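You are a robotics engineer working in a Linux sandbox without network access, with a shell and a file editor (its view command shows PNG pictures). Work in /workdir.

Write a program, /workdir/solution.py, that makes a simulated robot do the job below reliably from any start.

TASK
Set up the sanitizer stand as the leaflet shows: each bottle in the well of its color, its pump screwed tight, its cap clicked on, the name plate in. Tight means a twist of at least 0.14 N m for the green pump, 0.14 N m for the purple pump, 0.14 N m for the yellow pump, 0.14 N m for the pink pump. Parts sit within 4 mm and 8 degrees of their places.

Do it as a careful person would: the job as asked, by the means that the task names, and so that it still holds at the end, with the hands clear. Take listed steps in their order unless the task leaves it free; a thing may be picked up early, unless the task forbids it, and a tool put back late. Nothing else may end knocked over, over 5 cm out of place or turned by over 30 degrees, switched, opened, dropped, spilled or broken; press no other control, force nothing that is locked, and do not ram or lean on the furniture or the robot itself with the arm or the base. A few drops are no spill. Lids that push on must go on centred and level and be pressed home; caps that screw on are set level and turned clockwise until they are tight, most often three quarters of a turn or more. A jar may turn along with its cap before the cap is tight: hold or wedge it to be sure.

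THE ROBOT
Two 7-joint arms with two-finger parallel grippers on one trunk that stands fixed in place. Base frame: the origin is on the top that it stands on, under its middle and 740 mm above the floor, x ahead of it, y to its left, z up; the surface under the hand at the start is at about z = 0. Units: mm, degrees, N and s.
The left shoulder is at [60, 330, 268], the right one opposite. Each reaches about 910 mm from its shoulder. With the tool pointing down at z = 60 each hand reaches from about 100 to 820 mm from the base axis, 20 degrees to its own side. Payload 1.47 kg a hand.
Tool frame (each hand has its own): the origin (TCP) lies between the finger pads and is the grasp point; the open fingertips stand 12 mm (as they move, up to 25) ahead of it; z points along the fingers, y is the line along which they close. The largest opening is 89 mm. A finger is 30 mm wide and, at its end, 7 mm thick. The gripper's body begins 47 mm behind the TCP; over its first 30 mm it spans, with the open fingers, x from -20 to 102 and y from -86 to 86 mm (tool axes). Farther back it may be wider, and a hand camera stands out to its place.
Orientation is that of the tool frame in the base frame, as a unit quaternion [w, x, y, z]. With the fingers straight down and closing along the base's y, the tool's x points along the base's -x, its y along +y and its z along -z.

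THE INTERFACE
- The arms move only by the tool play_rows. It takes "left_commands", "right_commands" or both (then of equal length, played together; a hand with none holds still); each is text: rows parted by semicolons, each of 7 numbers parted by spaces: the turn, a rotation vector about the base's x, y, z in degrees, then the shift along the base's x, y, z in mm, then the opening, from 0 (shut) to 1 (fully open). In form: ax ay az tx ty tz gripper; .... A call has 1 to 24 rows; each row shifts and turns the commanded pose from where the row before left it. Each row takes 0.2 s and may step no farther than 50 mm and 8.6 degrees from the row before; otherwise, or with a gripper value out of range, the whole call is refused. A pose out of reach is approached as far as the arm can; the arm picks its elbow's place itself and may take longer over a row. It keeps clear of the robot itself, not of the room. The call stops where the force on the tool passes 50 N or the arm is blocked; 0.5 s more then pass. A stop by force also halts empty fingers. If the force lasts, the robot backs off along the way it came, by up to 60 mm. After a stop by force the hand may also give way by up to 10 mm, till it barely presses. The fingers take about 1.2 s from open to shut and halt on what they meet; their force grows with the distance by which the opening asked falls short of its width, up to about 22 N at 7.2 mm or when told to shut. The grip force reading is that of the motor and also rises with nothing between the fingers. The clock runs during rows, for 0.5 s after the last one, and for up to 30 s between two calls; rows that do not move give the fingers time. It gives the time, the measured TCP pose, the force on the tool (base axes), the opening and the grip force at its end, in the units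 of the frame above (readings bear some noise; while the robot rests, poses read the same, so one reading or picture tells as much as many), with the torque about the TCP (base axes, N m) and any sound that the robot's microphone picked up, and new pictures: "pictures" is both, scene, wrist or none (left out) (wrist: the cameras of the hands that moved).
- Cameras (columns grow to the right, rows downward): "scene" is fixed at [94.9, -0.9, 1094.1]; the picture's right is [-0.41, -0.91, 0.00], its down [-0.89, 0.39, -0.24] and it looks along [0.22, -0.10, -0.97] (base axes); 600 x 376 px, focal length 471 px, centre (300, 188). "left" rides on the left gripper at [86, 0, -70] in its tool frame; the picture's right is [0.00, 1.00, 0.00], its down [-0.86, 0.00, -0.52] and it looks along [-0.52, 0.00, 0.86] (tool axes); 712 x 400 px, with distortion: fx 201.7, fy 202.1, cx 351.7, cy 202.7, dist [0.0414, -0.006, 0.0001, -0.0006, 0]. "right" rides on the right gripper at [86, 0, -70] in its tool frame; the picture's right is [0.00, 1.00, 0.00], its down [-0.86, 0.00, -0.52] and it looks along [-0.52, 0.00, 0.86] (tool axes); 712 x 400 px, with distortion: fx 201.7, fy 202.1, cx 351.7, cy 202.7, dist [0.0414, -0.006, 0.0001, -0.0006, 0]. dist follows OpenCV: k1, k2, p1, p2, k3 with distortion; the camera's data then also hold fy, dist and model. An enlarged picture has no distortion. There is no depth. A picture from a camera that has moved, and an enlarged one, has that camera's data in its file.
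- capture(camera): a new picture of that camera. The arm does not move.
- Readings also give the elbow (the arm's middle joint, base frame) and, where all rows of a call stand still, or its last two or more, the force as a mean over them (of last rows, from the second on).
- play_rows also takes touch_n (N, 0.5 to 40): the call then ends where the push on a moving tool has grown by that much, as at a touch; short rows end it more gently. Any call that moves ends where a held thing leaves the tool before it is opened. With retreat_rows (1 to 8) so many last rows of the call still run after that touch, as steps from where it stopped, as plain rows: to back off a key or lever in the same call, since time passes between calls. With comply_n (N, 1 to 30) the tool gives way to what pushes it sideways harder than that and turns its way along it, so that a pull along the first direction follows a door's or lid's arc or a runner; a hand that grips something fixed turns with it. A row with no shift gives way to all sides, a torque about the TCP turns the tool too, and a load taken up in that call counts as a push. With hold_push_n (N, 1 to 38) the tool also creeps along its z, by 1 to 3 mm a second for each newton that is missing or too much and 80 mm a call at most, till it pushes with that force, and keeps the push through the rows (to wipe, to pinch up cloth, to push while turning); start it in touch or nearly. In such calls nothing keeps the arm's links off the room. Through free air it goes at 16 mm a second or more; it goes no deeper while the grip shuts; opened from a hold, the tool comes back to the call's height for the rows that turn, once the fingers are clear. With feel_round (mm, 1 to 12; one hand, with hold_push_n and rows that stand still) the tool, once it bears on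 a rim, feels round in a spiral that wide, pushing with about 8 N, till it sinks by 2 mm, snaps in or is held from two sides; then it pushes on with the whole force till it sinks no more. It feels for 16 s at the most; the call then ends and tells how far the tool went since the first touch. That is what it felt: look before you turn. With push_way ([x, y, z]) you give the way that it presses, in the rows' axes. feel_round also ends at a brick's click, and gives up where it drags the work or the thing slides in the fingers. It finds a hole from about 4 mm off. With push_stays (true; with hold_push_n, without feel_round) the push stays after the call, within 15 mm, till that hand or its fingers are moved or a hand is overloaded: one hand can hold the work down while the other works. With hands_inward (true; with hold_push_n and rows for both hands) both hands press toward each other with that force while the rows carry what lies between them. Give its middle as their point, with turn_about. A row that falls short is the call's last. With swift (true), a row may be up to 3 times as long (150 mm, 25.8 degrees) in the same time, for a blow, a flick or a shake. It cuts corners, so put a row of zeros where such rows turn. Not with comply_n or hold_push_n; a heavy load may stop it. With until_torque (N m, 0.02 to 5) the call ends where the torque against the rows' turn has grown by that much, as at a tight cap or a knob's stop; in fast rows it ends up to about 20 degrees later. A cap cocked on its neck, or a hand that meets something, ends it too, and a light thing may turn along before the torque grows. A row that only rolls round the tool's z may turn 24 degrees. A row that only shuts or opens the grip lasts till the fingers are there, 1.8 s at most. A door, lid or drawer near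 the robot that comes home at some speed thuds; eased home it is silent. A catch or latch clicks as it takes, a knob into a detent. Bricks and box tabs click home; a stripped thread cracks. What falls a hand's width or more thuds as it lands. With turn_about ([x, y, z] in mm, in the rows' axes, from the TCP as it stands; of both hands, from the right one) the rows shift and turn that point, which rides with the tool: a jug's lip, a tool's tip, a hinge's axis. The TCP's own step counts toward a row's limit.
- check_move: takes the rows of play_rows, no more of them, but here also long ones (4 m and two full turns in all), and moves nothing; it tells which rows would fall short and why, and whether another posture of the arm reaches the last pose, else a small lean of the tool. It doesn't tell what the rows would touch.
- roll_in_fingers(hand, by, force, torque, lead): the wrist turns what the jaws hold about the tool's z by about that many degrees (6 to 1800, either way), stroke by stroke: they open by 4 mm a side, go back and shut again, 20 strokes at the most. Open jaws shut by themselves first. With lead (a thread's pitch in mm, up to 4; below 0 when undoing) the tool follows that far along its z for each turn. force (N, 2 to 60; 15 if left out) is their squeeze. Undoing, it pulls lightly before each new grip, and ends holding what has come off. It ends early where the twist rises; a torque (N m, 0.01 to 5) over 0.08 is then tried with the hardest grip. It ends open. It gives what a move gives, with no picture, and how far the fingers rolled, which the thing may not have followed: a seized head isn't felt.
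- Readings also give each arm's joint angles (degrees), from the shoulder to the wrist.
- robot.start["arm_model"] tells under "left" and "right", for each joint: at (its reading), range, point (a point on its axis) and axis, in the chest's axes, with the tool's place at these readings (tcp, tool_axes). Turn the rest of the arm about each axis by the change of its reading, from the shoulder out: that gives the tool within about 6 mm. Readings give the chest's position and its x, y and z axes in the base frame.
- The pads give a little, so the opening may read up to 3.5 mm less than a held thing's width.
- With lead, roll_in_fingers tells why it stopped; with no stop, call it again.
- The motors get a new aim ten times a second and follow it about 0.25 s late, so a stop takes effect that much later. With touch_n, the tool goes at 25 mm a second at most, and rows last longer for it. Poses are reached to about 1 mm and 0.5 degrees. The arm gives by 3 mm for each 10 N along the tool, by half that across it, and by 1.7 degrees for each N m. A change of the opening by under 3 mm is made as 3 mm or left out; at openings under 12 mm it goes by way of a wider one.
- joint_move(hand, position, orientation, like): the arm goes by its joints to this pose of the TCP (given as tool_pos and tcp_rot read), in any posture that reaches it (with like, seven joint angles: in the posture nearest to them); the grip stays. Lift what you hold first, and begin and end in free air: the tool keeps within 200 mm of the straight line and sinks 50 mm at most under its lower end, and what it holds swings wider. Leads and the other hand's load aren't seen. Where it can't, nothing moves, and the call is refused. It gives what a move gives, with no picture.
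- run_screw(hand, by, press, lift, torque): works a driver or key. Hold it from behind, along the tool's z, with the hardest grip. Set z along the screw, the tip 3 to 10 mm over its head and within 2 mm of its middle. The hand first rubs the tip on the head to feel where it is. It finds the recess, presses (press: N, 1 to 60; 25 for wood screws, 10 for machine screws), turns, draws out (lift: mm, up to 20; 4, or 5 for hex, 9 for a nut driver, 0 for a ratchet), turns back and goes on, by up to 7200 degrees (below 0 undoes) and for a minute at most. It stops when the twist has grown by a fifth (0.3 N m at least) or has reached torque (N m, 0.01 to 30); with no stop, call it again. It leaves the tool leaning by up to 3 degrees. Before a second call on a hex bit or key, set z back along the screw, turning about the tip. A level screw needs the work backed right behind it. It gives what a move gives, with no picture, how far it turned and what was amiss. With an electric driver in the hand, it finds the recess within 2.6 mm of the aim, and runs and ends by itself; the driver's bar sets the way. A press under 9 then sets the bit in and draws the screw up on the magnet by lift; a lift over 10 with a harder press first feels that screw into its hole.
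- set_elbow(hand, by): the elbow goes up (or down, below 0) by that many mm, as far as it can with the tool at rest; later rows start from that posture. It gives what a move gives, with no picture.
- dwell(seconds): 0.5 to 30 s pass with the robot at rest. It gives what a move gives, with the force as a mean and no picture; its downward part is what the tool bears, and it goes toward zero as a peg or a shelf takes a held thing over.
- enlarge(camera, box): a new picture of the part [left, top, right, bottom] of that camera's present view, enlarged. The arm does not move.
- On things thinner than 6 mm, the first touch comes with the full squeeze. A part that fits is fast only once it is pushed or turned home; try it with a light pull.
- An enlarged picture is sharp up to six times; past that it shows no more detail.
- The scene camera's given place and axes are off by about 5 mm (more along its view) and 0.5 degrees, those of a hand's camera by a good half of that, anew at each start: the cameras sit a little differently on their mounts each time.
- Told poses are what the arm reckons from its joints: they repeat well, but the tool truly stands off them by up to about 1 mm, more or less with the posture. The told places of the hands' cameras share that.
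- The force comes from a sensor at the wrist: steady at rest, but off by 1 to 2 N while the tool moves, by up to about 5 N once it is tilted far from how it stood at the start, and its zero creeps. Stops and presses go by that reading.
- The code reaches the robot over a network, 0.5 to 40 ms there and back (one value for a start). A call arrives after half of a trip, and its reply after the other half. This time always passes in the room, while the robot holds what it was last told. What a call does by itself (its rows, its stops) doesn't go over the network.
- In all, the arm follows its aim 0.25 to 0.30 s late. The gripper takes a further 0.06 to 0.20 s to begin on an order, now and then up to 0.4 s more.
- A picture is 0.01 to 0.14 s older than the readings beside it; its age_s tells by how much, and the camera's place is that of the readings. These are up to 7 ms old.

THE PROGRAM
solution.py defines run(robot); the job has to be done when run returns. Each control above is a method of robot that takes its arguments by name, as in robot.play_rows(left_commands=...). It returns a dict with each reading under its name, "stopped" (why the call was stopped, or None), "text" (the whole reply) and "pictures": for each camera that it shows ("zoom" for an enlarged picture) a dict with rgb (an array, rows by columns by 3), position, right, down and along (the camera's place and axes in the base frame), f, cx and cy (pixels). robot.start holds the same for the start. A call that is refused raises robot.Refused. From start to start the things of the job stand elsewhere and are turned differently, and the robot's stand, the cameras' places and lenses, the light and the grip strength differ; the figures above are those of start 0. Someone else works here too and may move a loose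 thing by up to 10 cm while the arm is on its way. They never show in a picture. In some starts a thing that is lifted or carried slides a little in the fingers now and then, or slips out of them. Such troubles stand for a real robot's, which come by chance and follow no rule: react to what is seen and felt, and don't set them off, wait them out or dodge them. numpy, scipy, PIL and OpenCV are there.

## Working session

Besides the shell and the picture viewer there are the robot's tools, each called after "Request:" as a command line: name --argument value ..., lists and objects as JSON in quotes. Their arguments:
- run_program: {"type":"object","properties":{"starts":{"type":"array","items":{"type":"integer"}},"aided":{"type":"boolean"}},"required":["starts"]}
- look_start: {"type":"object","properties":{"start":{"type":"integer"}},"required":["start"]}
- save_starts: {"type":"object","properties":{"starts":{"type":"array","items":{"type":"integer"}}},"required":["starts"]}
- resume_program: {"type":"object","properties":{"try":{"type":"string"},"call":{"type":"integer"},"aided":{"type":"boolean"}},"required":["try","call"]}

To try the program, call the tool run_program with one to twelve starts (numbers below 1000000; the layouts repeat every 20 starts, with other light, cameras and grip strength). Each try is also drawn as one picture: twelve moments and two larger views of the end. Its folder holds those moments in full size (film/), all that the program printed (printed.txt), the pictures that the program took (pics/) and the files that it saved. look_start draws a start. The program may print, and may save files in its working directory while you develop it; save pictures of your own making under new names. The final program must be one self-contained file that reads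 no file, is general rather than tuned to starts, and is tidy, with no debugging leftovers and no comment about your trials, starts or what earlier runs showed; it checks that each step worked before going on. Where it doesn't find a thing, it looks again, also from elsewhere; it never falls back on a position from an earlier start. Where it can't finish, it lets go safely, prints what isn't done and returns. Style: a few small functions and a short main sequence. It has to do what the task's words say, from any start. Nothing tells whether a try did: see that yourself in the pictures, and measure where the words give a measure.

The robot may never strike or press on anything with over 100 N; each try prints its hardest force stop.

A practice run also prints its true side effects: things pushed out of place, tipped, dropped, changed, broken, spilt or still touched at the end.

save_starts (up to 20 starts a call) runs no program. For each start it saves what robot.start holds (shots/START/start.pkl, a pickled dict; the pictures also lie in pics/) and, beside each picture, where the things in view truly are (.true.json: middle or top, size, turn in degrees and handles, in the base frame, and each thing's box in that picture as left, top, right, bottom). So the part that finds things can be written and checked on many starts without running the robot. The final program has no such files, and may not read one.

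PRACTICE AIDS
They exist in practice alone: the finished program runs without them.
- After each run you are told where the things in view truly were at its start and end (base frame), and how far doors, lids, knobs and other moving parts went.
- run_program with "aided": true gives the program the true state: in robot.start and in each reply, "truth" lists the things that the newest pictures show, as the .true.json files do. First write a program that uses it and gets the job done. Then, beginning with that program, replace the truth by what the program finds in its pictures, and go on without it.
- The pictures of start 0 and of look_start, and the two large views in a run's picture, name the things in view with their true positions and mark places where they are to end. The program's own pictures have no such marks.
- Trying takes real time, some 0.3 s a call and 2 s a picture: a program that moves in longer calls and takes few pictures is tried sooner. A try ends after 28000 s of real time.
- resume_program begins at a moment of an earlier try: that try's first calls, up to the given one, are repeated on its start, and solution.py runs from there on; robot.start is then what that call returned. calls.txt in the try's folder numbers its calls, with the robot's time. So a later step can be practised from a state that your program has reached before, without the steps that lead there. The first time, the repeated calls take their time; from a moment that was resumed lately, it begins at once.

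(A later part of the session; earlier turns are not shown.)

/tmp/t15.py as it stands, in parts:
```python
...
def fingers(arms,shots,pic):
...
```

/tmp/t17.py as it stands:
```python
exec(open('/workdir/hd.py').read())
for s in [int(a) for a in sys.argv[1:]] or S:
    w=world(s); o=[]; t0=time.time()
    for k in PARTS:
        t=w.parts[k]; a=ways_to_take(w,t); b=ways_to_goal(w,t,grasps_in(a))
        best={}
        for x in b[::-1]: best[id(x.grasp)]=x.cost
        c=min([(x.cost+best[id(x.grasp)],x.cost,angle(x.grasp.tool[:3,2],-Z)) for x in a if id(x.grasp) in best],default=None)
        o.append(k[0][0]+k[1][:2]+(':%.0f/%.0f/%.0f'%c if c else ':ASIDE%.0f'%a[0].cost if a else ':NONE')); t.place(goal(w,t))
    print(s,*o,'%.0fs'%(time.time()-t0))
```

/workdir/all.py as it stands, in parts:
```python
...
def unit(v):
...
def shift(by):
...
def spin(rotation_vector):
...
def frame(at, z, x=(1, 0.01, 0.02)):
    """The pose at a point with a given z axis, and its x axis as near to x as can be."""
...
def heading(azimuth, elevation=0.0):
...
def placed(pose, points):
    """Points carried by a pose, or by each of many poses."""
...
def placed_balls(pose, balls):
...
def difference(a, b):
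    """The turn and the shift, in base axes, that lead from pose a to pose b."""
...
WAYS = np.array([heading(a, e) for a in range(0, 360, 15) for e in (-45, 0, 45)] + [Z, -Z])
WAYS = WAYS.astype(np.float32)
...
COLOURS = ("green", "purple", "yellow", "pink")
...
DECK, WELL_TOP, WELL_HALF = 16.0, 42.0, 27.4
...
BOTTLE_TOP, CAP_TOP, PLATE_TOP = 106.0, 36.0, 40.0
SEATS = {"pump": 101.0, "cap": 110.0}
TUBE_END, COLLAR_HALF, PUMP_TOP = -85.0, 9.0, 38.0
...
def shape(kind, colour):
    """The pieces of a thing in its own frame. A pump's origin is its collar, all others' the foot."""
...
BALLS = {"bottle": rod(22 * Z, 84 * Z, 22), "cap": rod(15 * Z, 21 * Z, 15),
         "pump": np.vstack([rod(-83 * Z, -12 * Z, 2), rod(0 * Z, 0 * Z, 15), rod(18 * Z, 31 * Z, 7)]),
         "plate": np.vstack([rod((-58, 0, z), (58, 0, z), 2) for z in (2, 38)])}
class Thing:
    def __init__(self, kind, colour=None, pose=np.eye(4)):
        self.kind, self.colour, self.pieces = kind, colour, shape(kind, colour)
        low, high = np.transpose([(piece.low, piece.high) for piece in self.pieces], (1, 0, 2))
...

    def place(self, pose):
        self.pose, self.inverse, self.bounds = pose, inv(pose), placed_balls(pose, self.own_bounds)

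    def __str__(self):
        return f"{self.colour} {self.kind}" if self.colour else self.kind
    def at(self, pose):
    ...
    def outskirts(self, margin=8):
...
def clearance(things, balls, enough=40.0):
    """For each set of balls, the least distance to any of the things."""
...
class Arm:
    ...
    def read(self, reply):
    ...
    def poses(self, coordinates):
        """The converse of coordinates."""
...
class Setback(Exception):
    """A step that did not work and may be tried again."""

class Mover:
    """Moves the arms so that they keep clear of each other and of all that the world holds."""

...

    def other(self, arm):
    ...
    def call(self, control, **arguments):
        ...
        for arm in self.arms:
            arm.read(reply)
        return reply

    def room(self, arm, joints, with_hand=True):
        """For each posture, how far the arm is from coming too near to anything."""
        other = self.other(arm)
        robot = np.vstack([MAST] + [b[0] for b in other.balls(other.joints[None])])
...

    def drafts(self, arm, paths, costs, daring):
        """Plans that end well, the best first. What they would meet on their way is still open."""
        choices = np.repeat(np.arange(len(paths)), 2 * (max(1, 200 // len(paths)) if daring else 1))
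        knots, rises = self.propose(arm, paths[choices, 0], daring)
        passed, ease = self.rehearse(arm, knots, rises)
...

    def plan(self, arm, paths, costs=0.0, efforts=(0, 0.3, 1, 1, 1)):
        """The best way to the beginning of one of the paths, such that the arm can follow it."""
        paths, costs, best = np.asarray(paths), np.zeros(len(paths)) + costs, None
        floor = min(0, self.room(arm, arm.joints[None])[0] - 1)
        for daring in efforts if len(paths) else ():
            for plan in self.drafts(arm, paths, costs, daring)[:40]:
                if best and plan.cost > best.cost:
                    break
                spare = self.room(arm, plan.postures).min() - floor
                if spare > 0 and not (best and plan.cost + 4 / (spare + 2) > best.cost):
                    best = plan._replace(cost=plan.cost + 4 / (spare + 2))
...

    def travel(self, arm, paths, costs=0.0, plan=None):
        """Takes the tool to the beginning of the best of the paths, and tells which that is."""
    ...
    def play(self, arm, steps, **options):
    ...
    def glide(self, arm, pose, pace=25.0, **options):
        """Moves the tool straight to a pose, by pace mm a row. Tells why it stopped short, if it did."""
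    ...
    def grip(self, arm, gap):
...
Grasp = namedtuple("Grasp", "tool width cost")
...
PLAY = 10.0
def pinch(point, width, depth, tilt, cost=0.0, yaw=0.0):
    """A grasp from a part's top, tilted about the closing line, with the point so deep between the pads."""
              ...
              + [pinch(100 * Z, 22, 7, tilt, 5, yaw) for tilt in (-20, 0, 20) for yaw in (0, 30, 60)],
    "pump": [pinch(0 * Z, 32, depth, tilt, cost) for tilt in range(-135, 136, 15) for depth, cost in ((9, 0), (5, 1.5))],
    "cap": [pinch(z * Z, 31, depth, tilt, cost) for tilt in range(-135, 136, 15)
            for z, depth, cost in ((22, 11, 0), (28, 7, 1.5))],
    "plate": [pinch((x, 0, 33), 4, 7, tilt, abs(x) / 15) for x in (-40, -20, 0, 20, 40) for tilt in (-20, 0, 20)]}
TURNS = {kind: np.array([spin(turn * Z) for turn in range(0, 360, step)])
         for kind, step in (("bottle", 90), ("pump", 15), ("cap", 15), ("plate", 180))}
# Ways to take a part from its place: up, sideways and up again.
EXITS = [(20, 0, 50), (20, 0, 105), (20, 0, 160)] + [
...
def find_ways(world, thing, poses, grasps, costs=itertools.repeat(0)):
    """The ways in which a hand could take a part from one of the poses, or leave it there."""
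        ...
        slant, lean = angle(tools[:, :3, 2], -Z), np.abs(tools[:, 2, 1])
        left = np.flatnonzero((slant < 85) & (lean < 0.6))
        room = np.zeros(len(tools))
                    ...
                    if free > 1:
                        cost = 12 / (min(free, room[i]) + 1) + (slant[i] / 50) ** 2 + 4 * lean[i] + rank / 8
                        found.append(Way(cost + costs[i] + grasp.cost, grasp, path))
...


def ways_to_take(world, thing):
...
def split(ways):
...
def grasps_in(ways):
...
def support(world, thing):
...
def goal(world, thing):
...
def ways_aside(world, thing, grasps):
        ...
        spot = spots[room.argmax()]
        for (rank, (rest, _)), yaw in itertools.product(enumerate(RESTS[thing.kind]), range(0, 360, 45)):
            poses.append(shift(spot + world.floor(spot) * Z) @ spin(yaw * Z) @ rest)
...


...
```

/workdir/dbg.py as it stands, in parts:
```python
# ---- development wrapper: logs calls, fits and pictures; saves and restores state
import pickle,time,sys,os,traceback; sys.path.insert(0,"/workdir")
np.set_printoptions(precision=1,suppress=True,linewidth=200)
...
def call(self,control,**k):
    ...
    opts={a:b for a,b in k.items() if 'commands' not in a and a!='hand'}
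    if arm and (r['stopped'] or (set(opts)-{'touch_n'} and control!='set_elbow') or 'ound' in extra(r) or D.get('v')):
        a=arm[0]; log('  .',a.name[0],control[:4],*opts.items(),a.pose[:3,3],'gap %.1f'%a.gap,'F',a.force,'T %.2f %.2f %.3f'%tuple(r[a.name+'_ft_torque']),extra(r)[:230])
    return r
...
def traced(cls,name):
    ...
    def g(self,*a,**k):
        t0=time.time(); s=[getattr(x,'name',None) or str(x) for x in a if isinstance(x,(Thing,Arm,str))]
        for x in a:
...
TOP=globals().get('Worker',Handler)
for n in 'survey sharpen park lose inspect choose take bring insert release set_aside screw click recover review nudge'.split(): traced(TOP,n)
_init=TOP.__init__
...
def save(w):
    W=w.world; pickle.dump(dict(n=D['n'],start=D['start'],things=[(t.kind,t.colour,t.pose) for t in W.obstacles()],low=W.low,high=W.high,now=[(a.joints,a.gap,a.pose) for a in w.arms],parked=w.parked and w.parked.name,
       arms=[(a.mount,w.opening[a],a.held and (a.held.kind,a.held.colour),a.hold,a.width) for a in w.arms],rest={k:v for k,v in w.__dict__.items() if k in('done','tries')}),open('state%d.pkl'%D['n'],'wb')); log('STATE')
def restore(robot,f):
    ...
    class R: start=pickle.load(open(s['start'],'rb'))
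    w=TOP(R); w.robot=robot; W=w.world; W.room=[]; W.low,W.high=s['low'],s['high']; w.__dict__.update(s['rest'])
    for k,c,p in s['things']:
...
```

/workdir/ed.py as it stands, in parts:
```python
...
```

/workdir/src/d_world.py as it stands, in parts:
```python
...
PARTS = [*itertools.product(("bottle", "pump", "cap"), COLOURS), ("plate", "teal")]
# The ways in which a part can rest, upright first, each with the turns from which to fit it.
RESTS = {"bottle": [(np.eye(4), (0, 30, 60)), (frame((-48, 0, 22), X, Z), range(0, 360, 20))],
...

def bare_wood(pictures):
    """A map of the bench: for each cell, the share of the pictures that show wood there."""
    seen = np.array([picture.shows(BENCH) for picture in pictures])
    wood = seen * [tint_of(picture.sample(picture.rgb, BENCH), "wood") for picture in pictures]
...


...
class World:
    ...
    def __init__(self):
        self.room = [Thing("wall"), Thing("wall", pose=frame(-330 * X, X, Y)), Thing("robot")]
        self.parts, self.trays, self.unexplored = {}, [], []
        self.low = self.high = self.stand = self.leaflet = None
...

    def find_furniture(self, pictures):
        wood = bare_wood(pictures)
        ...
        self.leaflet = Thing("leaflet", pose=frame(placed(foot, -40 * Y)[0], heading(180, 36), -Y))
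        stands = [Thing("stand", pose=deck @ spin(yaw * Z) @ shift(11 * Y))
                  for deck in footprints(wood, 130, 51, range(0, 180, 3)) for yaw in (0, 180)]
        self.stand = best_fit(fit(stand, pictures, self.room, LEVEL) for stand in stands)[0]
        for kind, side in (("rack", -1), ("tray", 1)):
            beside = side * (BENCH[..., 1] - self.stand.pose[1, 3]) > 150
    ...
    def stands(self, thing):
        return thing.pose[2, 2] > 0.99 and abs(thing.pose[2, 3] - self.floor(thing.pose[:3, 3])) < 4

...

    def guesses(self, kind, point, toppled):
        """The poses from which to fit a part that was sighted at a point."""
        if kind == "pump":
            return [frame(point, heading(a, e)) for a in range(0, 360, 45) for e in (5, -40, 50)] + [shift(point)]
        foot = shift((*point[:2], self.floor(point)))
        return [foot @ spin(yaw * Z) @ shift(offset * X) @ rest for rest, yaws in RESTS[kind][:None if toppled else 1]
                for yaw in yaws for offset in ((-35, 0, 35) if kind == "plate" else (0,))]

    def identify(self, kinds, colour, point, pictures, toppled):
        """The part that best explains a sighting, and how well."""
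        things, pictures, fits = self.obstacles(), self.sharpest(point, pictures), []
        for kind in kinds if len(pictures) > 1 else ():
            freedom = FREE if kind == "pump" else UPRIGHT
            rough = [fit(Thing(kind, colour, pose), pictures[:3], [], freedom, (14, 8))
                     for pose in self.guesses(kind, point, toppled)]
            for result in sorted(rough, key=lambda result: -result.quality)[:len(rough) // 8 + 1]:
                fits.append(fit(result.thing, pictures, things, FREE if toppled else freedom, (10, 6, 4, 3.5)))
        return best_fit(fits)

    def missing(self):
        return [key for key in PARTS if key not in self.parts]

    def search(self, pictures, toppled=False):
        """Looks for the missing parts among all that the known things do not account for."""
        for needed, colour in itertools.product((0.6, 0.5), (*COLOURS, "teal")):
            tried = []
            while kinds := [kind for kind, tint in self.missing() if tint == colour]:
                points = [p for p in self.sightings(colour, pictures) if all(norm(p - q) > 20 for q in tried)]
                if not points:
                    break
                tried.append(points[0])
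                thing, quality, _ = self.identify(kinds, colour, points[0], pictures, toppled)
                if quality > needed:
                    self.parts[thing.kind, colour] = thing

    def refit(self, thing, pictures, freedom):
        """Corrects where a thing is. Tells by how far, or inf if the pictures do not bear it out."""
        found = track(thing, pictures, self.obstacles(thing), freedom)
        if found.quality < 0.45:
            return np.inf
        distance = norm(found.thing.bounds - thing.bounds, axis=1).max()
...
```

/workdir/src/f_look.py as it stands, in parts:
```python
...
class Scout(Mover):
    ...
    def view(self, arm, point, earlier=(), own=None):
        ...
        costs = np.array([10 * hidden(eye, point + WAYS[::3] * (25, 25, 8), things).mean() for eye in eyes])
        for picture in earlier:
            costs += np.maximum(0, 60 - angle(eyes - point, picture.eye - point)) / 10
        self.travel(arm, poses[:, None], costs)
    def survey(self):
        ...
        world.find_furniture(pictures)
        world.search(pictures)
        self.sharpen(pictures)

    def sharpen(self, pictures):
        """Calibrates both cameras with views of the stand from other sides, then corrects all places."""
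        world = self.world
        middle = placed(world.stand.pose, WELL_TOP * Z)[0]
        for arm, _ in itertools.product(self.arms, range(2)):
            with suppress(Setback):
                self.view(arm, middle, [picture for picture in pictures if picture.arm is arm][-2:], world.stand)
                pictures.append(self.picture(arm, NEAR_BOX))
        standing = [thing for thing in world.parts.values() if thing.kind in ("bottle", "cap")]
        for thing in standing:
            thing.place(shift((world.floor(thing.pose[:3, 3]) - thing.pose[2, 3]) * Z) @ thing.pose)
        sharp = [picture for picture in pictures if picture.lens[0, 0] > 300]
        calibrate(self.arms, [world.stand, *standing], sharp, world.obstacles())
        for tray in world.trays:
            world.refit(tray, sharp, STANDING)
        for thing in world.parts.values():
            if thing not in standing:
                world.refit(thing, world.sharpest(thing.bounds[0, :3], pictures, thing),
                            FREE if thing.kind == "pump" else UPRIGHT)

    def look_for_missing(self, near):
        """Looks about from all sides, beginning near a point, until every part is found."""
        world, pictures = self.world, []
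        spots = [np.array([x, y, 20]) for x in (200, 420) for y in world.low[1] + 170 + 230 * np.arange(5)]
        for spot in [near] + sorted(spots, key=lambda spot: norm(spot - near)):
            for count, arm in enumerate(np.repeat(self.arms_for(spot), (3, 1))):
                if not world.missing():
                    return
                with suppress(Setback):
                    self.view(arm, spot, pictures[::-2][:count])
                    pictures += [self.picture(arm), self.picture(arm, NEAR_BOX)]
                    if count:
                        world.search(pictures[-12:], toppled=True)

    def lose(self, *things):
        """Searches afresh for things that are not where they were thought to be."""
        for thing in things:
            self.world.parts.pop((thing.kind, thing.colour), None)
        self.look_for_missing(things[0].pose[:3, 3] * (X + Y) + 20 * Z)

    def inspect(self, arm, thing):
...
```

```bash
cd /workdir
python3 - <<'E'
from ed import sub
sub('b','"pump": 101.0, "cap": 110.0','"pump": 101.0, "cap": 110.5')
# planner
sub('e','''    def drafts(self, arm, paths, costs, daring):
        """Plans that end well, the best first. What they would meet on their way is still open."""
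        choices = np.repeat(np.arange(len(paths)), 2 * (max(1, 200 // len(paths)) if daring else 1))
''','''    def drafts(self, arm, paths, costs, daring, choices=None):
        """Plans that end well, the best first. What they would meet on their way is still open."""
        choices = choices or range(len(paths))
        choices = np.repeat(choices, 2 * (max(1, 200 // len(choices)) if daring else 1))
''')
sub('e','''efforts=(0, 0.3, 1, 1, 1)):''','''efforts=(0, 0.3, 1, 0.5, 1, 1.4)):''')
sub('e','''        paths, costs, best = np.asarray(paths), np.zeros(len(paths)) + costs, None
        floor = min(0, self.room(arm, arm.joints[None])[0] - 1)
        for daring in efforts if len(paths) else ():
            for plan in self.drafts(arm, paths, costs, daring)[:40]:
                if best and plan.cost > best.cost:
                    break
                spare = self.room(arm, plan.postures).min() - floor
''','''        paths, costs, best, promising = np.asarray(paths), np.zeros(len(paths)) + costs, None, set()
        for turn, daring in enumerate(efforts if len(paths) else ()):
            drafts = self.drafts(arm, paths, costs, daring, turn > 2 and sorted(promising))[:40]
            promising.update(plan.choice for plan in drafts[:15])
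            for plan in drafts:
                if best and plan.cost > best.cost:
                    break
                room = self.room(arm, np.vstack([arm.joints, plan.postures]))
                spare = (room - np.minimum(0, np.maximum.accumulate(room) - 1)).min()
''')
# world
s=open('src/d_world.py').read()
a=s.index('# The ways in which a part can rest'); b=s.index('\n\ndef bare_wood')
s=s[:a]+s[b:]
a=s.index('    def guesses(')
s=s[:a]+'''    def guesses(self, kind, point, toppled):
        """The poses from which to fit a part that was sighted at a point, and how freely."""
        foot, guesses = shift((*point[:2], self.floor(point))), []
        yaws = {"bottle": (0, 30, 60), "pump": (), "cap": (0,), "plate": range(0, 180, 15)}[kind]
        for yaw, offset in itertools.product(yaws, (-35, 0, 35) if kind == "plate" else (0,)):
            guesses.append((foot @ spin(yaw * Z) @ shift(offset * X), UPRIGHT))
        if toppled or kind == "pump":
            axes = [heading(a, e) for a in range(0, 360, 45) for e in (5, -40, 50)] + [heading(0, 89)]
            guesses += [(frame(point, axis, np.cross(axis, Z)) @ shift(-MIDDLES[kind] * Z), FREE) for axis in axes]
        return guesses

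    def identify(self, kinds, colour, point, pictures):
        """The part that best explains a sighting, and how well."""
        things, pictures, fits = self.obstacles(), self.sharpest(point, pictures), []
        for kind in kinds if len(pictures) > 1 else ():
            rough = [(fit(Thing(kind, colour, pose), pictures[:3], [], freedom, (14, 8)), freedom)
                     for pose, freedom in self.guesses(kind, point, (kind, colour) in self.lost)]
            for result, freedom in sorted(rough, key=lambda pair: -pair[0].quality)[:len(rough) // 8 + 1]:
                fits.append(fit(result.thing, pictures, things, freedom, (10, 6, 4, 3.5)))
        return best_fit(fits)

    def search(self, wanted, pictures, qualities=(0.6, 0.5)):
        """Looks for the wanted parts among all that the known things do not account for."""
        for needed, colour in itertools.product(qualities, (*COLOURS, "teal")):
            tried = []
            while kinds := [kind for kind, tint in wanted if tint == colour and (kind, tint) not in self.parts]:
                points = [p for p in self.sightings(colour, pictures) if all(norm(p - q) > 20 for q in tried)]
                if not points:
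                    break
                tried.append(points[0])
                thing, quality, _ = self.identify(kinds, colour, points[0], pictures)
                if quality > needed:
                    self.add(thing)

    def add(self, thing):
        """Takes note of a part. One that nearly stands on the bench does so exactly."""
        if self.stands(thing):
            x, y, _ = thing.pose[:3, 3]
            thing.place(frame((x, y, self.floor(thing.pose[:3, 3])), Z, thing.pose[:3, 0]))
        self.parts[thing.key] = thing
        self.lost.pop(thing.key, None)

    def lose(self, thing):
        self.lost[thing.key] = self.parts.pop(thing.key)

    def refit(self, thing, pictures, freedom):
        """Corrects where a thing is. Tells by how far, or inf if the pictures do not bear it out."""
        found = track(thing, pictures, self.obstacles(thing), freedom)
        if found.quality < 0.45:
            return np.inf
        distance = norm(found.thing.bounds - thing.bounds, axis=1).max()
        thing.place(found.thing.pose)
        return distance

    def check_near(self, picture, things):
        """Loses the parts that a picture ought to show from near by, but does not show where they were."""
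        for thing in things:
            if norm(thing.middle - picture.eye) < 280:
                found = fit(thing, [picture], self.obstacles(thing), NEARBY, (6, 4.5))
                if found.count > 18 and found.quality < 0.25:
                    self.lose(thing)


'''
open('src/d_world.py','w').write(s)
sub('d_w','self.parts, self.trays, self.unexplored = {}, [], []','self.parts, self.lost, self.trays, self.unexplored = {}, {}, [], []')
sub('d_w','''        return thing.pose[2, 2] > 0.99 and abs(thing.pose[2, 3] - self.floor(thing.pose[:3, 3])) < 4''','''        height = thing.pose[2, 3] - self.floor(thing.pose[:3, 3])
        return thing.kind in ("bottle", "cap") and thing.pose[2, 2] > 0.996 and abs(height) < 4''')
sub('d_w','''        stands = [Thing("stand", pose=deck @ spin(yaw * Z) @ shift(11 * Y))
                  for deck in footprints(wood, 130, 51, range(0, 180, 3)) for yaw in (0, 180)]
        self.stand = best_fit(fit(stand, pictures, self.room, LEVEL) for stand in stands)[0]
''','''        self.stand = self.find_stand(pictures)
''')
sub('d_w','''    def find_furniture(''','''    def find_stand(self, pictures):
        stands = [Thing("stand", pose=deck @ spin(yaw * Z) @ shift(11 * Y))
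                  for deck in footprints(bare_wood(pictures), 130, 51, range(0, 180, 3)) for yaw in (0, 180)]
        return best_fit(fit(stand, pictures, [], LEVEL) for stand in stands).thing

    def find_furniture(''')
sub('b','''        self.kind, self.colour, self.pieces = kind, colour, shape(kind, colour)''','''        self.kind, self.colour = self.key = kind, colour
        self.pieces = shape(kind, colour)''')
sub('b','''placed_balls(pose, self.own_bounds)
''','''placed_balls(pose, self.own_bounds)
        self.middle = placed(pose, MIDDLES.get(self.kind, 0) * Z)[0]
''')
sub('b','SEATS = {','MIDDLES = {"bottle": 50.0, "pump": 0.0, "cap": 18.0, "plate": 20.0, "stand": WELL_TOP}\nSEATS = {')
# look
s=open('src/f_look.py').read()
s=s[:s.index('    def sharpen(')]+'''    def sharpen(self, pictures):
        """Calibrates both cameras with views of the stand from other sides, then corrects all places."""
        world = self.world
        for arm in np.repeat(self.arms, 2):
            with suppress(Setback):
                self.view(arm, world.stand.middle, [p for p in pictures if p.arm is arm][-2:], world.stand)
                pictures.append(self.picture(arm, NEAR_BOX))
        standing = [thing for thing in world.parts.values() if world.stands(thing)]
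        sharp = [picture for picture in pictures if picture.lens[0, 0] > 300]
        calibrate(self.arms, [world.stand, *standing], sharp, world.obstacles())
        for tray in world.trays:
            world.refit(tray, sharp, STANDING)
        for thing in (thing for thing in world.parts.values() if thing not in standing):
            world.refit(thing, world.sharpest(thing.middle, pictures, thing), FREE if thing.kind == "pump" else UPRIGHT)

    def views_of(self, point, count):
        """Pictures of a point from several sides. After each side it yields all that it has taken."""
        pictures, arms = [], self.arms_for(point)
        while arms and len(pictures) < 2 * count:
            try:
                self.view(arms[0], point, pictures[::2])
            except Setback:
                arms.pop(0)
            else:
                pictures += [self.picture(arms[0]), self.zoom(arms[0], point + 100 * WAYS)]
                yield pictures

    def find(self, key):
        """Looks for a lost part, first where it last was, then all over the bench."""
        world, last = self.world, self.world.lost[key]
        spots = [np.array([x, y, 20]) for x in (200, 420) for y in world.low[1] + 170 + 230 * np.arange(5)]
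        spots.sort(key=lambda spot: norm(spot - last.middle))
        for spot in [np.minimum(last.middle, world.high * (X + Y) + 60 * Z), *spots]:
            for pictures in itertools.islice(self.views_of(spot, 3), 1, None):
                found = track(last, pictures[1::2], world.obstacles(), NEARBY)
                if found.quality > 0.65:
                    world.add(found.thing)
                world.search(list(world.lost), pictures, [0.65 if len(pictures) < 6 else 0.55])
                if key in world.parts:
                    return
        raise Setback(f"the {last} is nowhere to be seen")


'''
open('src/f_look.py','w').write(s)
sub('f','''        world.search(pictures)
''','''        world.search(PARTS, pictures)
        world.lost = {key: Thing(*key, world.trays[0].pose) for key in PARTS if key not in world.parts}
''')
sub('f','''        for picture in earlier:
''','''        costs += 10 * (poses[:, 2, 3] < 150) * bool(self.world.lost)
        for picture in earlier:
''')
# grasps
sub('g','''    "pump": [pinch(0 * Z, 32, depth, tilt, cost) for tilt in range(-135, 136, 15) for depth, cost in ((9, 0), (5, 1.5))],
''','''    "pump": [pinch(0 * Z, 32, depth, tilt, cost) for tilt in range(-135, 136, 15) for depth, cost in ((9, 0), (5, 1.5))]
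            + [pinch(z * Z, width, 6, side * tilt, 5) for z, width in ((39, 16), (-42, 4), (-62, 4), (-82, 4))
               for tilt in (45, 65, 90, 115, 135) for side in (-1, 1)],
''')
sub('g','''# Ways to take a part from''','''# How a part may be put down, the best way first.
RESTS = {"bottle": [np.eye(4), frame((-48, 0, 22), X, Z)], "pump": [frame(16 * Z, X, Z)],
         "cap": [np.eye(4), frame((-18, 0, 15.5), X, Z)], "plate": [np.eye(4)]}
# Ways to take a part from''')
sub('g','(rank, (rest, _)), yaw','(rank, rest), yaw')
sub('g','lean < 0.6','lean < 0.8')
sub('g','+ 4 * lean[i]','+ 10 * lean[i] ** 2')
E
cat > src/h_work.py <<'E'
# ---------------------------------------------------------------- taking and putting


class Handler(Scout):
    """Takes parts up and puts them down."""

    def __init__(self, robot):
        super().__init__(robot)
        self.seated = set()

    def loose(self, *but):
        """The parts that lie about, neither on the stand nor in a hand."""
        but = [*but, *(arm.held for arm in self.arms)]
        return [thing for thing in self.world.parts.values() if thing.key not in self.seated and thing not in but]

    def choose(self, thing, takes, puts):
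        """The arm and the plan by which to take a part so that it can be put down afterwards."""
        for arm in self.arms_for(thing.middle) if puts else ():
            self.make_way(arm)
            later = {}
            for daring in (0, 0.5, 1):
                for plan in self.drafts(arm, *split(puts[:400]), daring):
                    grasp = id(puts[plan.choice].grasp)
                    later[grasp] = min(plan.cost, later.get(grasp, np.inf))
            ways = sorted((way._replace(cost=way.cost + later[id(way.grasp)]) for way in takes
                           if id(way.grasp) in later), key=lambda way: way.cost)
            plan = self.plan(arm, *split(ways[:30])) or len(ways) > 30 and self.plan(arm, *split(ways[:500]))
            if plan:
                return arm, ways[plan.choice], plan
        return None

    def pick(self, thing, find):
        """Takes a part up so that it can be put down in one of the ways that find gives.
        Returns the arm that holds it, or None if there is no such grasp."""
        takes = ways_to_take(self.world, thing)
        choice = self.choose(thing, takes, find(self.world, thing, grasps_in(takes)))
        if choice:
            self.take(thing, *choice)
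        return choice and choice[0]

    def take(self, thing, arm, way, plan):
        world, before, width = self.world, thing.inverse, way.grasp.width
        self.travel(arm, [way.path], plan=plan)
        self.grip(arm, width + PLAY)
        count = len(world.parts)
        world.check_near(self.picture(arm), self.loose(thing))
        if world.refit(thing, [self.zoom(arm, thing.outskirts(20))], STANDING if world.stands(thing) else NEARBY) > 6:
            world.lose(thing)
        if len(world.parts) < count:
            raise Setback("something has been moved")
        path = thing.pose @ before @ way.path
        blocked = any(self.glide(arm, pose, touch_n=6) for pose in path[1:])
        if not blocked or norm(difference(arm.pose, path[3])) < 3:
            self.grip(arm, 0)
        if grips(arm.gap, width):
            arm.held, arm.hold, arm.width = thing, inv(way.grasp.tool), width
        else:
            self.grip(arm, width + PLAY)
            world.lose(thing)
        self.withdraw(arm, path)
        if not arm.held:
            raise Setback(f"the fingers did not get the {thing}")

    def withdraw(self, arm, path):
        """Goes back along a path, from as far as the tool has come on it."""
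        come = norm(path[:, :3, 3] - path[0, :3, 3], axis=1) < norm(arm.pose[:3, 3] - path[0, :3, 3]) - 8
        for pose in path[come][::-1]:
            if self.glide(arm, pose, 15) and not arm.held:
                self.glide(arm, pose, 15)

    def measure_hold(self, arm):
        """Looks how a part sits in the fingers. Tells how far it has slid."""
        thing, pivot = arm.held, arm.pose @ shift(15 * Z)
        pictures, others = [self.zoom(arm, thing.outskirts(12))], self.world.obstacles(thing)
        found = track(thing, pictures, others, SLIDING, pivot)
        if found.quality < 0.55:
            found = best_fit(track(thing.at(pivot @ spin(turn * Y) @ inv(pivot) @ shift(-drop * Z) @ thing.pose),
                                   pictures, others, SLIDING, pivot) for turn in range(-45, 46, 15) for drop in (0, 10))
        slid = norm(found.thing.bounds - thing.bounds, axis=1).max()
        arm.hold = inv(arm.pose) @ found.thing.pose
        thing.place(found.thing.pose)
        return slid

    def bring(self, arm, find):
        """Carries the held part to above where it is to go. Returns the path that leads down."""
        thing = arm.held
        for _ in range(4):
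            ways, hold = find(self.world, thing, [Grasp(inv(arm.hold), arm.width, 0)])[:200], arm.hold
            path = ways[self.travel(arm, *split(ways))].path
            if not arm.held:
                break
            if self.measure_hold(arm) < 6:
                return path @ hold @ inv(arm.hold)
        raise Setback(f"the {thing} does not stay in the fingers")

    def lower(self, arm, path, force):
        """Follows a path down until the part bears on something. Tells how far above its end that is."""
        if not any(self.glide(arm, pose, touch_n=4) for pose in path[:3] if pose[2, 3] < arm.pose[2, 3] + 6):
            self.glide(arm, shift(-4 * Z) @ path[3], 2.5, touch_n=force)
        return arm.pose[2, 3] - path[3, 2, 3]

    def release(self, arm, path):
        arm.held = None
        self.grip(arm, arm.width + PLAY)
        self.withdraw(arm, path)

    def put_aside(self, arm):
        path = self.bring(arm, ways_aside)
        self.lower(arm, path, 3)
        self.release(arm, path)

    def move_aside(self, things):
        """Moves the first of the things that can be taken up to a free place."""
        for thing in things:
            if arm := self.pick(thing, ways_aside):
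                return self.put_aside(arm)
        raise Setback("there is no room for the fingers")


E
cat > src/i_job.py <<'E'
# ---------------------------------------------------------------- the job

TWIST = pinch(0 * Z, 32, 4, 0)
STROKE, TIGHT = 180.0, 0.22
# How far above its seat a part may come to rest when it is first put in.
SEATING = {"bottle": 4.0, "pump": 10.0, "cap": 4.0, "plate": 7.0}
TRIES = 8


class Worker(Handler):
    """Fits the parts to the stand."""

    def __init__(self, robot):
        super().__init__(robot)
        self.done, self.tries = set(), Counter()

    def review(self):
        """Finds the stand anew, and checks that all is still on it."""
        world, before = self.world, self.world.stand.inverse
        *_, pictures = [], *self.views_of(world.stand.middle, 3)
        seated = [world.parts.pop(key) for key in PARTS if key in self.seated]
        if pictures and world.refit(world.stand, pictures, STANDING) == np.inf:
            world.stand.place(world.find_stand(pictures).pose)
        for thing in seated:
            thing.place(world.stand.pose @ before @ thing.pose)
            world.parts[thing.key] = thing
        for thing in seated:
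            found = track(thing, pictures, world.obstacles(thing), STANDING)
            if found.count > 20 and found.quality < 0.3:
                self.unseat(thing)

    def unseat(self, thing):
        self.world.lose(thing)
        self.seated.discard(thing.key)
        self.done.discard(thing.key)

    def aim(self, arm, thing, path):
        """Corrects a path to a part's place by a look at what the part goes on."""
        world, before = self.world, goal(self.world, thing)
        picture = self.zoom(arm, thing.at(shift(-30 * Z) @ before).outskirts(45))
        if world.refit(support(world, thing), [picture], STANDING) > 6:
            self.review()
            raise Setback("the stand has been moved")
        after = goal(world, thing)
        return (shift((after - before)[:3, 3]) if thing.kind in SEATS else after @ inv(before)) @ path

    def insert(self, arm):
        """Puts the held part in its place. Where it meets a rim, it is tried a little to each side."""
        thing = arm.held
        aimed = self.aim(arm, thing, self.bring(arm, ways_to_goal))
        for aside in [0 * X] + [2 * heading(way) for way in (90, 270, 0, 180)]:
            path = shift(self.world.stand.pose[:3, :3] @ aside) @ aimed
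            self.glide(arm, shift(min(0, arm.pose[2, 3] - path[0, 2, 3]) * unit(path[0, :3, 3] - path[3, :3, 3])) @ path[0])
            if self.lower(arm, path, 5) < SEATING[thing.kind] or not arm.held:
                break
            self.glide(arm, shift(6 * Z) @ arm.pose)
        else:
            self.withdraw(arm, path)
            raise Setback(f"the {thing} does not go in")
        if arm.held and thing.kind == "cap" and self.press(arm, 20):
            self.done.add(thing.key)
        if arm.held:
            self.release(arm, path)
            thing.place(shift(9 * (thing.kind == "pump") * Z) @ goal(self.world, thing))
            self.seated.add(thing.key)
            self.check_seat(arm, thing)

    def press(self, arm, force):
        """Presses down, and tells whether something snapped."""
        return "heard" in self.play(arm, [(0, 0, 0, 0, 0, -1)] * 16, touch_n=force)["text"]

    def check_seat(self, arm, thing):
        if self.world.refit(thing.at(thing.pose), [self.zoom(arm, thing.outskirts(20))], NEARBY) > 4:
            pass
        if thing.kind in ("bottle", "plate"):
            self.done.add(thing.key)

    def reach_down(self, thing, grasp, rolls=()):
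        """Brings a hand from above to a grasp on a seated part. Returns the arm and its path."""
        paths, costs = split(find_ways(self.world, thing, [goal(self.world, thing)], [grasp]))
        for arm in self.arms_for(thing.middle) if len(paths) else ():
            self.make_way(arm)
            rolled = np.concatenate([paths] + [paths[:, 3:] @ spin(roll * Z) for roll in rolls], 1)
            if plan := self.plan(arm, rolled, costs):
                path = paths[self.travel(arm, rolled, costs, plan)]
                self.grip(arm, grasp.width + PLAY)
                return arm, self.aim(arm, thing, path)
        raise Setback(f"no hand can reach the {thing}")

    def screw(self, pump):
        """Runs a pump down with a light grip, half a turn at a time, and tightens it with a firm one."""
        arm, path = self.reach_down(pump, TWIST, np.arange(30, STROKE + 31, 30))
        tight = False
        if not self.glide(arm, path[3], touch_n=6):
            for _ in range(9):
                self.grip(arm, TWIST.width - 4)
                if self.roll(arm, STROKE, 22.5, hold_push_n=3, until_torque=0.07):
                    self.grip(arm, 0)
                    tight = self.roll(arm, 24, 1, until_torque=TIGHT)
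                self.grip(arm, TWIST.width + PLAY)
                if tight:
                    break
                self.roll(arm, 20 - (difference(arm.pose, path[3])[2] + 20) % 360, 22.5)
                self.glide(arm, path[3])
        self.glide(arm, shift((path[0] - path[3])[:3, 3]) @ arm.pose)
        if not tight:
            self.unseat(pump)
            raise Setback(f"the {pump} does not get tight")
        pump.place(goal(self.world, pump))
        self.check_seat(arm, pump)
        self.done.add(pump.key)

    def roll(self, arm, turn, pace, **options):
        count = int(np.ceil(abs(turn) / pace + 1e-9))
        return self.play(arm, [np.append(arm.pose[:3, 2] * turn / count, 0 * X)] * count, **options)["stopped"]

    def in_the_way(self, thing):
        """The loose parts that lie on or over a part's place."""
        column = np.vstack([placed_balls(shift(z * Z) @ goal(self.world, thing), BALLS[thing.kind]) for z in (0, 50)])
        return [other for other in self.loose(thing) if clearance([other], column) < 10]

    def advance(self, key):
        """Takes the next step with a part."""
        world = self.world
        holder = next((arm for arm in self.arms if arm.held), None)
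        if holder and (holder.held.key != key or self.tries[key] % 3 == 0):
            return self.put_aside(holder)
        if key in world.lost:
            return self.find(key)
        thing = world.parts[key]
        if key not in self.seated:
            if not holder and self.in_the_way(thing):
                return self.move_aside(self.in_the_way(thing))
            if holder := holder or self.pick(thing, ways_to_goal):
                self.insert(holder)
            elif self.tries[key] > 1:
                near = sorted(self.loose(), key=lambda other: norm(other.middle - thing.middle))
                self.move_aside(near[:3])
        if key in self.seated and key not in self.done and thing.kind == "pump":
            self.screw(thing)

    def fit_all(self, kind):
        """Fits all parts of a kind. One that gives trouble waits until the others have had their turn."""
        while keys := [key for key in PARTS if self.tries[key] < TRIES and key not in self.done
                       and (key in self.world.lost or key[0] == kind)]:
            held = [arm.held.key for arm in self.arms if arm.held]
            key = min(keys, key=lambda key: (key not in held, key not in self.world.lost, self.tries[key]))
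            self.tries[key] += 1
            try:
                self.advance(key)
            except Setback as setback:
                print(f"Setback: {setback}.")


def run(robot):
    worker = Worker(robot)
    worker.survey()
    for kind in ("bottle", "pump", "cap", "plate"):
        worker.fit_all(kind)
    worker.review()
    for arm in worker.arms:
        worker.park(arm)
    print("Not done:", [key for key in PARTS if key not in worker.done])
E
python3 - <<'E'
import sys; sys.path.insert(0,'/workdir')
from ed import sub
sub('e','''            arm.read(reply)
        return reply
''','''            arm.read(reply)
            if arm.held and not grips(arm.gap, arm.width):
                self.world.lose(arm.held)
                arm.held = None
        return reply
''')
sub('e','''class Mover:''','''def grips(gap, width):
    return max(0.4, width - 4.5) < gap < width + 4


class Mover:''')
sub('dbg.py',"'survey sharpen park lose inspect choose take bring insert release set_aside screw click recover review nudge'","'survey sharpen find take insert put_aside move_aside screw click review nudge advance'")
sub('dbg.py',"in('done','tries')","in('done','tries','seated')")
sub('dbg.py',"isinstance(x,(Thing,Arm,str))]","isinstance(x,(Thing,Arm,str)) or type(x) is tuple]\n        if name=='advance': save(self)")
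sub('dbg.py',"; log('STATE')","")
sub('dbg.py',"low=W.low,high=W.high,","low=W.low,high=W.high,lost=[(t.kind,t.colour,t.pose) for t in W.lost.values()],")
sub('dbg.py',"w.__dict__.update(s['rest'])","w.__dict__.update(s['rest']); W.lost={t[:2]:Thing(*t) for t in s.get('lost',[])}")
sub('dbg.py',"extra(r)[:230])","extra(r).replace('the force on the tool changed by as much as was asked','touch').split('; the commanded')[0][:150],r.get('heard',''))")
sub('dbg.py',"*opts.items(),","*opts.values(),")
sub('dbg.py',"'ound' in extra(r)","'heard' in extra(r)")
E
python3 /tmp/t17.py
```

```text
0 bgr:1/1/0 bpu:1/1/0 bye:1/1/0 bpi:1/1/0 pgr:ASIDE8 ppu:ASIDE7 pye:10/2/75 ppi:12/4/75 cgr:2/1/0 cpu:2/1/0 cye:2/1/0 cpi:2/1/0 pte:4/1/0 6s
2 bgr:1/1/0 bpu:1/1/0 bye:1/1/0 bpi:ASIDE1 pgr:11/5/60 ppu:10/2/75 pye:ASIDE6 ppi:NONE cgr:2/1/0 cpu:2/1/0 cye:2/1/0 cpi:2/1/0 pte:4/1/0 8s
4 bgr:1/1/0 bpu:1/1/0 bye:1/1/0 bpi:1/1/0 pgr:10/3/75 ppu:8/3/45 pye:ASIDE2 ppi:9/4/45 cgr:2/1/0 cpu:3/2/15 cye:2/1/0 cpi:3/1/15 pte:4/1/0 7s
5 bgr:1/1/0 bpu:1/1/0 bye:1/1/0 bpi:1/1/0 pgr:10/5/45 ppu:11/4/75 pye:ASIDE9 ppi:10/2/75 cgr:2/1/0 cpu:3/1/0 cye:2/1/0 cpi:2/1/0 pte:4/1/0 9s
8 bgr:1/1/0 bpu:1/1/0 bye:1/1/0 bpi:1/1/0 pgr:9/5/45 ppu:4/2/15 pye:13/5/75 ppi:11/3/75 cgr:2/1/0 cpu:2/1/0 cye:2/1/0 cpi:2/1/0 pte:4/1/0 11s
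9 bgr:1/1/0 bpu:1/1/0 bye:1/1/0 bpi:1/1/0 pgr:9/4/45 ppu:9/4/45 pye:10/5/45 ppi:9/1/75 cgr:2/1/0 cpu:2/1/0 cye:2/1/0 cpi:2/1/0 pte:4/1/0 8s
13 bgr:1/1/0 bpu:1/1/0 bye:1/1/0 bpi:1/1/0 pgr:11/3/75 ppu:10/2/75 pye:10/5/45 ppi:12/4/75 cgr:2/1/0 cpu:2/1/0 cye:2/1/0 cpi:2/1/0 pte:4/1/0 6s
14 bgr:1/1/0 bpu:1/1/0 bye:1/1/0 bpi:1/1/0 pgr:ASIDE6 ppu:10/2/75 pye:11/6/45 ppi:13/5/75 cgr:2/1/0 cpu:2/1/0 cye:2/1/0 cpi:2/1/0 pte:4/1/0 5s
16 bgr:1/1/0 bpu:1/1/0 bye:1/1/0 bpi:1/1/0 pgr:12/5/75 ppu:15/7/65 pye:10/5/45 ppi:ASIDE7 cgr:2/1/0 cpu:3/2/0 cye:2/1/0 cpi:2/1/0 pte:4/1/0 6s
17 bgr:1/1/0 bpu:2/1/0 bye:2/1/0 bpi:1/1/0 pgr:13/5/75 ppu:ASIDE2 pye:6/3/15 ppi:ASIDE2 cgr:2/1/0 cpu:2/1/0 cye:2/1/0 cpi:2/1/0 pte:4/1/0 8s
19 bgr:1/1/0 bpu:1/1/0 bye:1/1/0 bpi:1/1/0 pgr:10/5/45 ppu:12/4/75 pye:ASIDE7 ppi:11/6/45 cgr:2/1/0 cpu:2/1/0 cye:2/1/0 cpi:2/1/0 pte:4/1/0 8s
```

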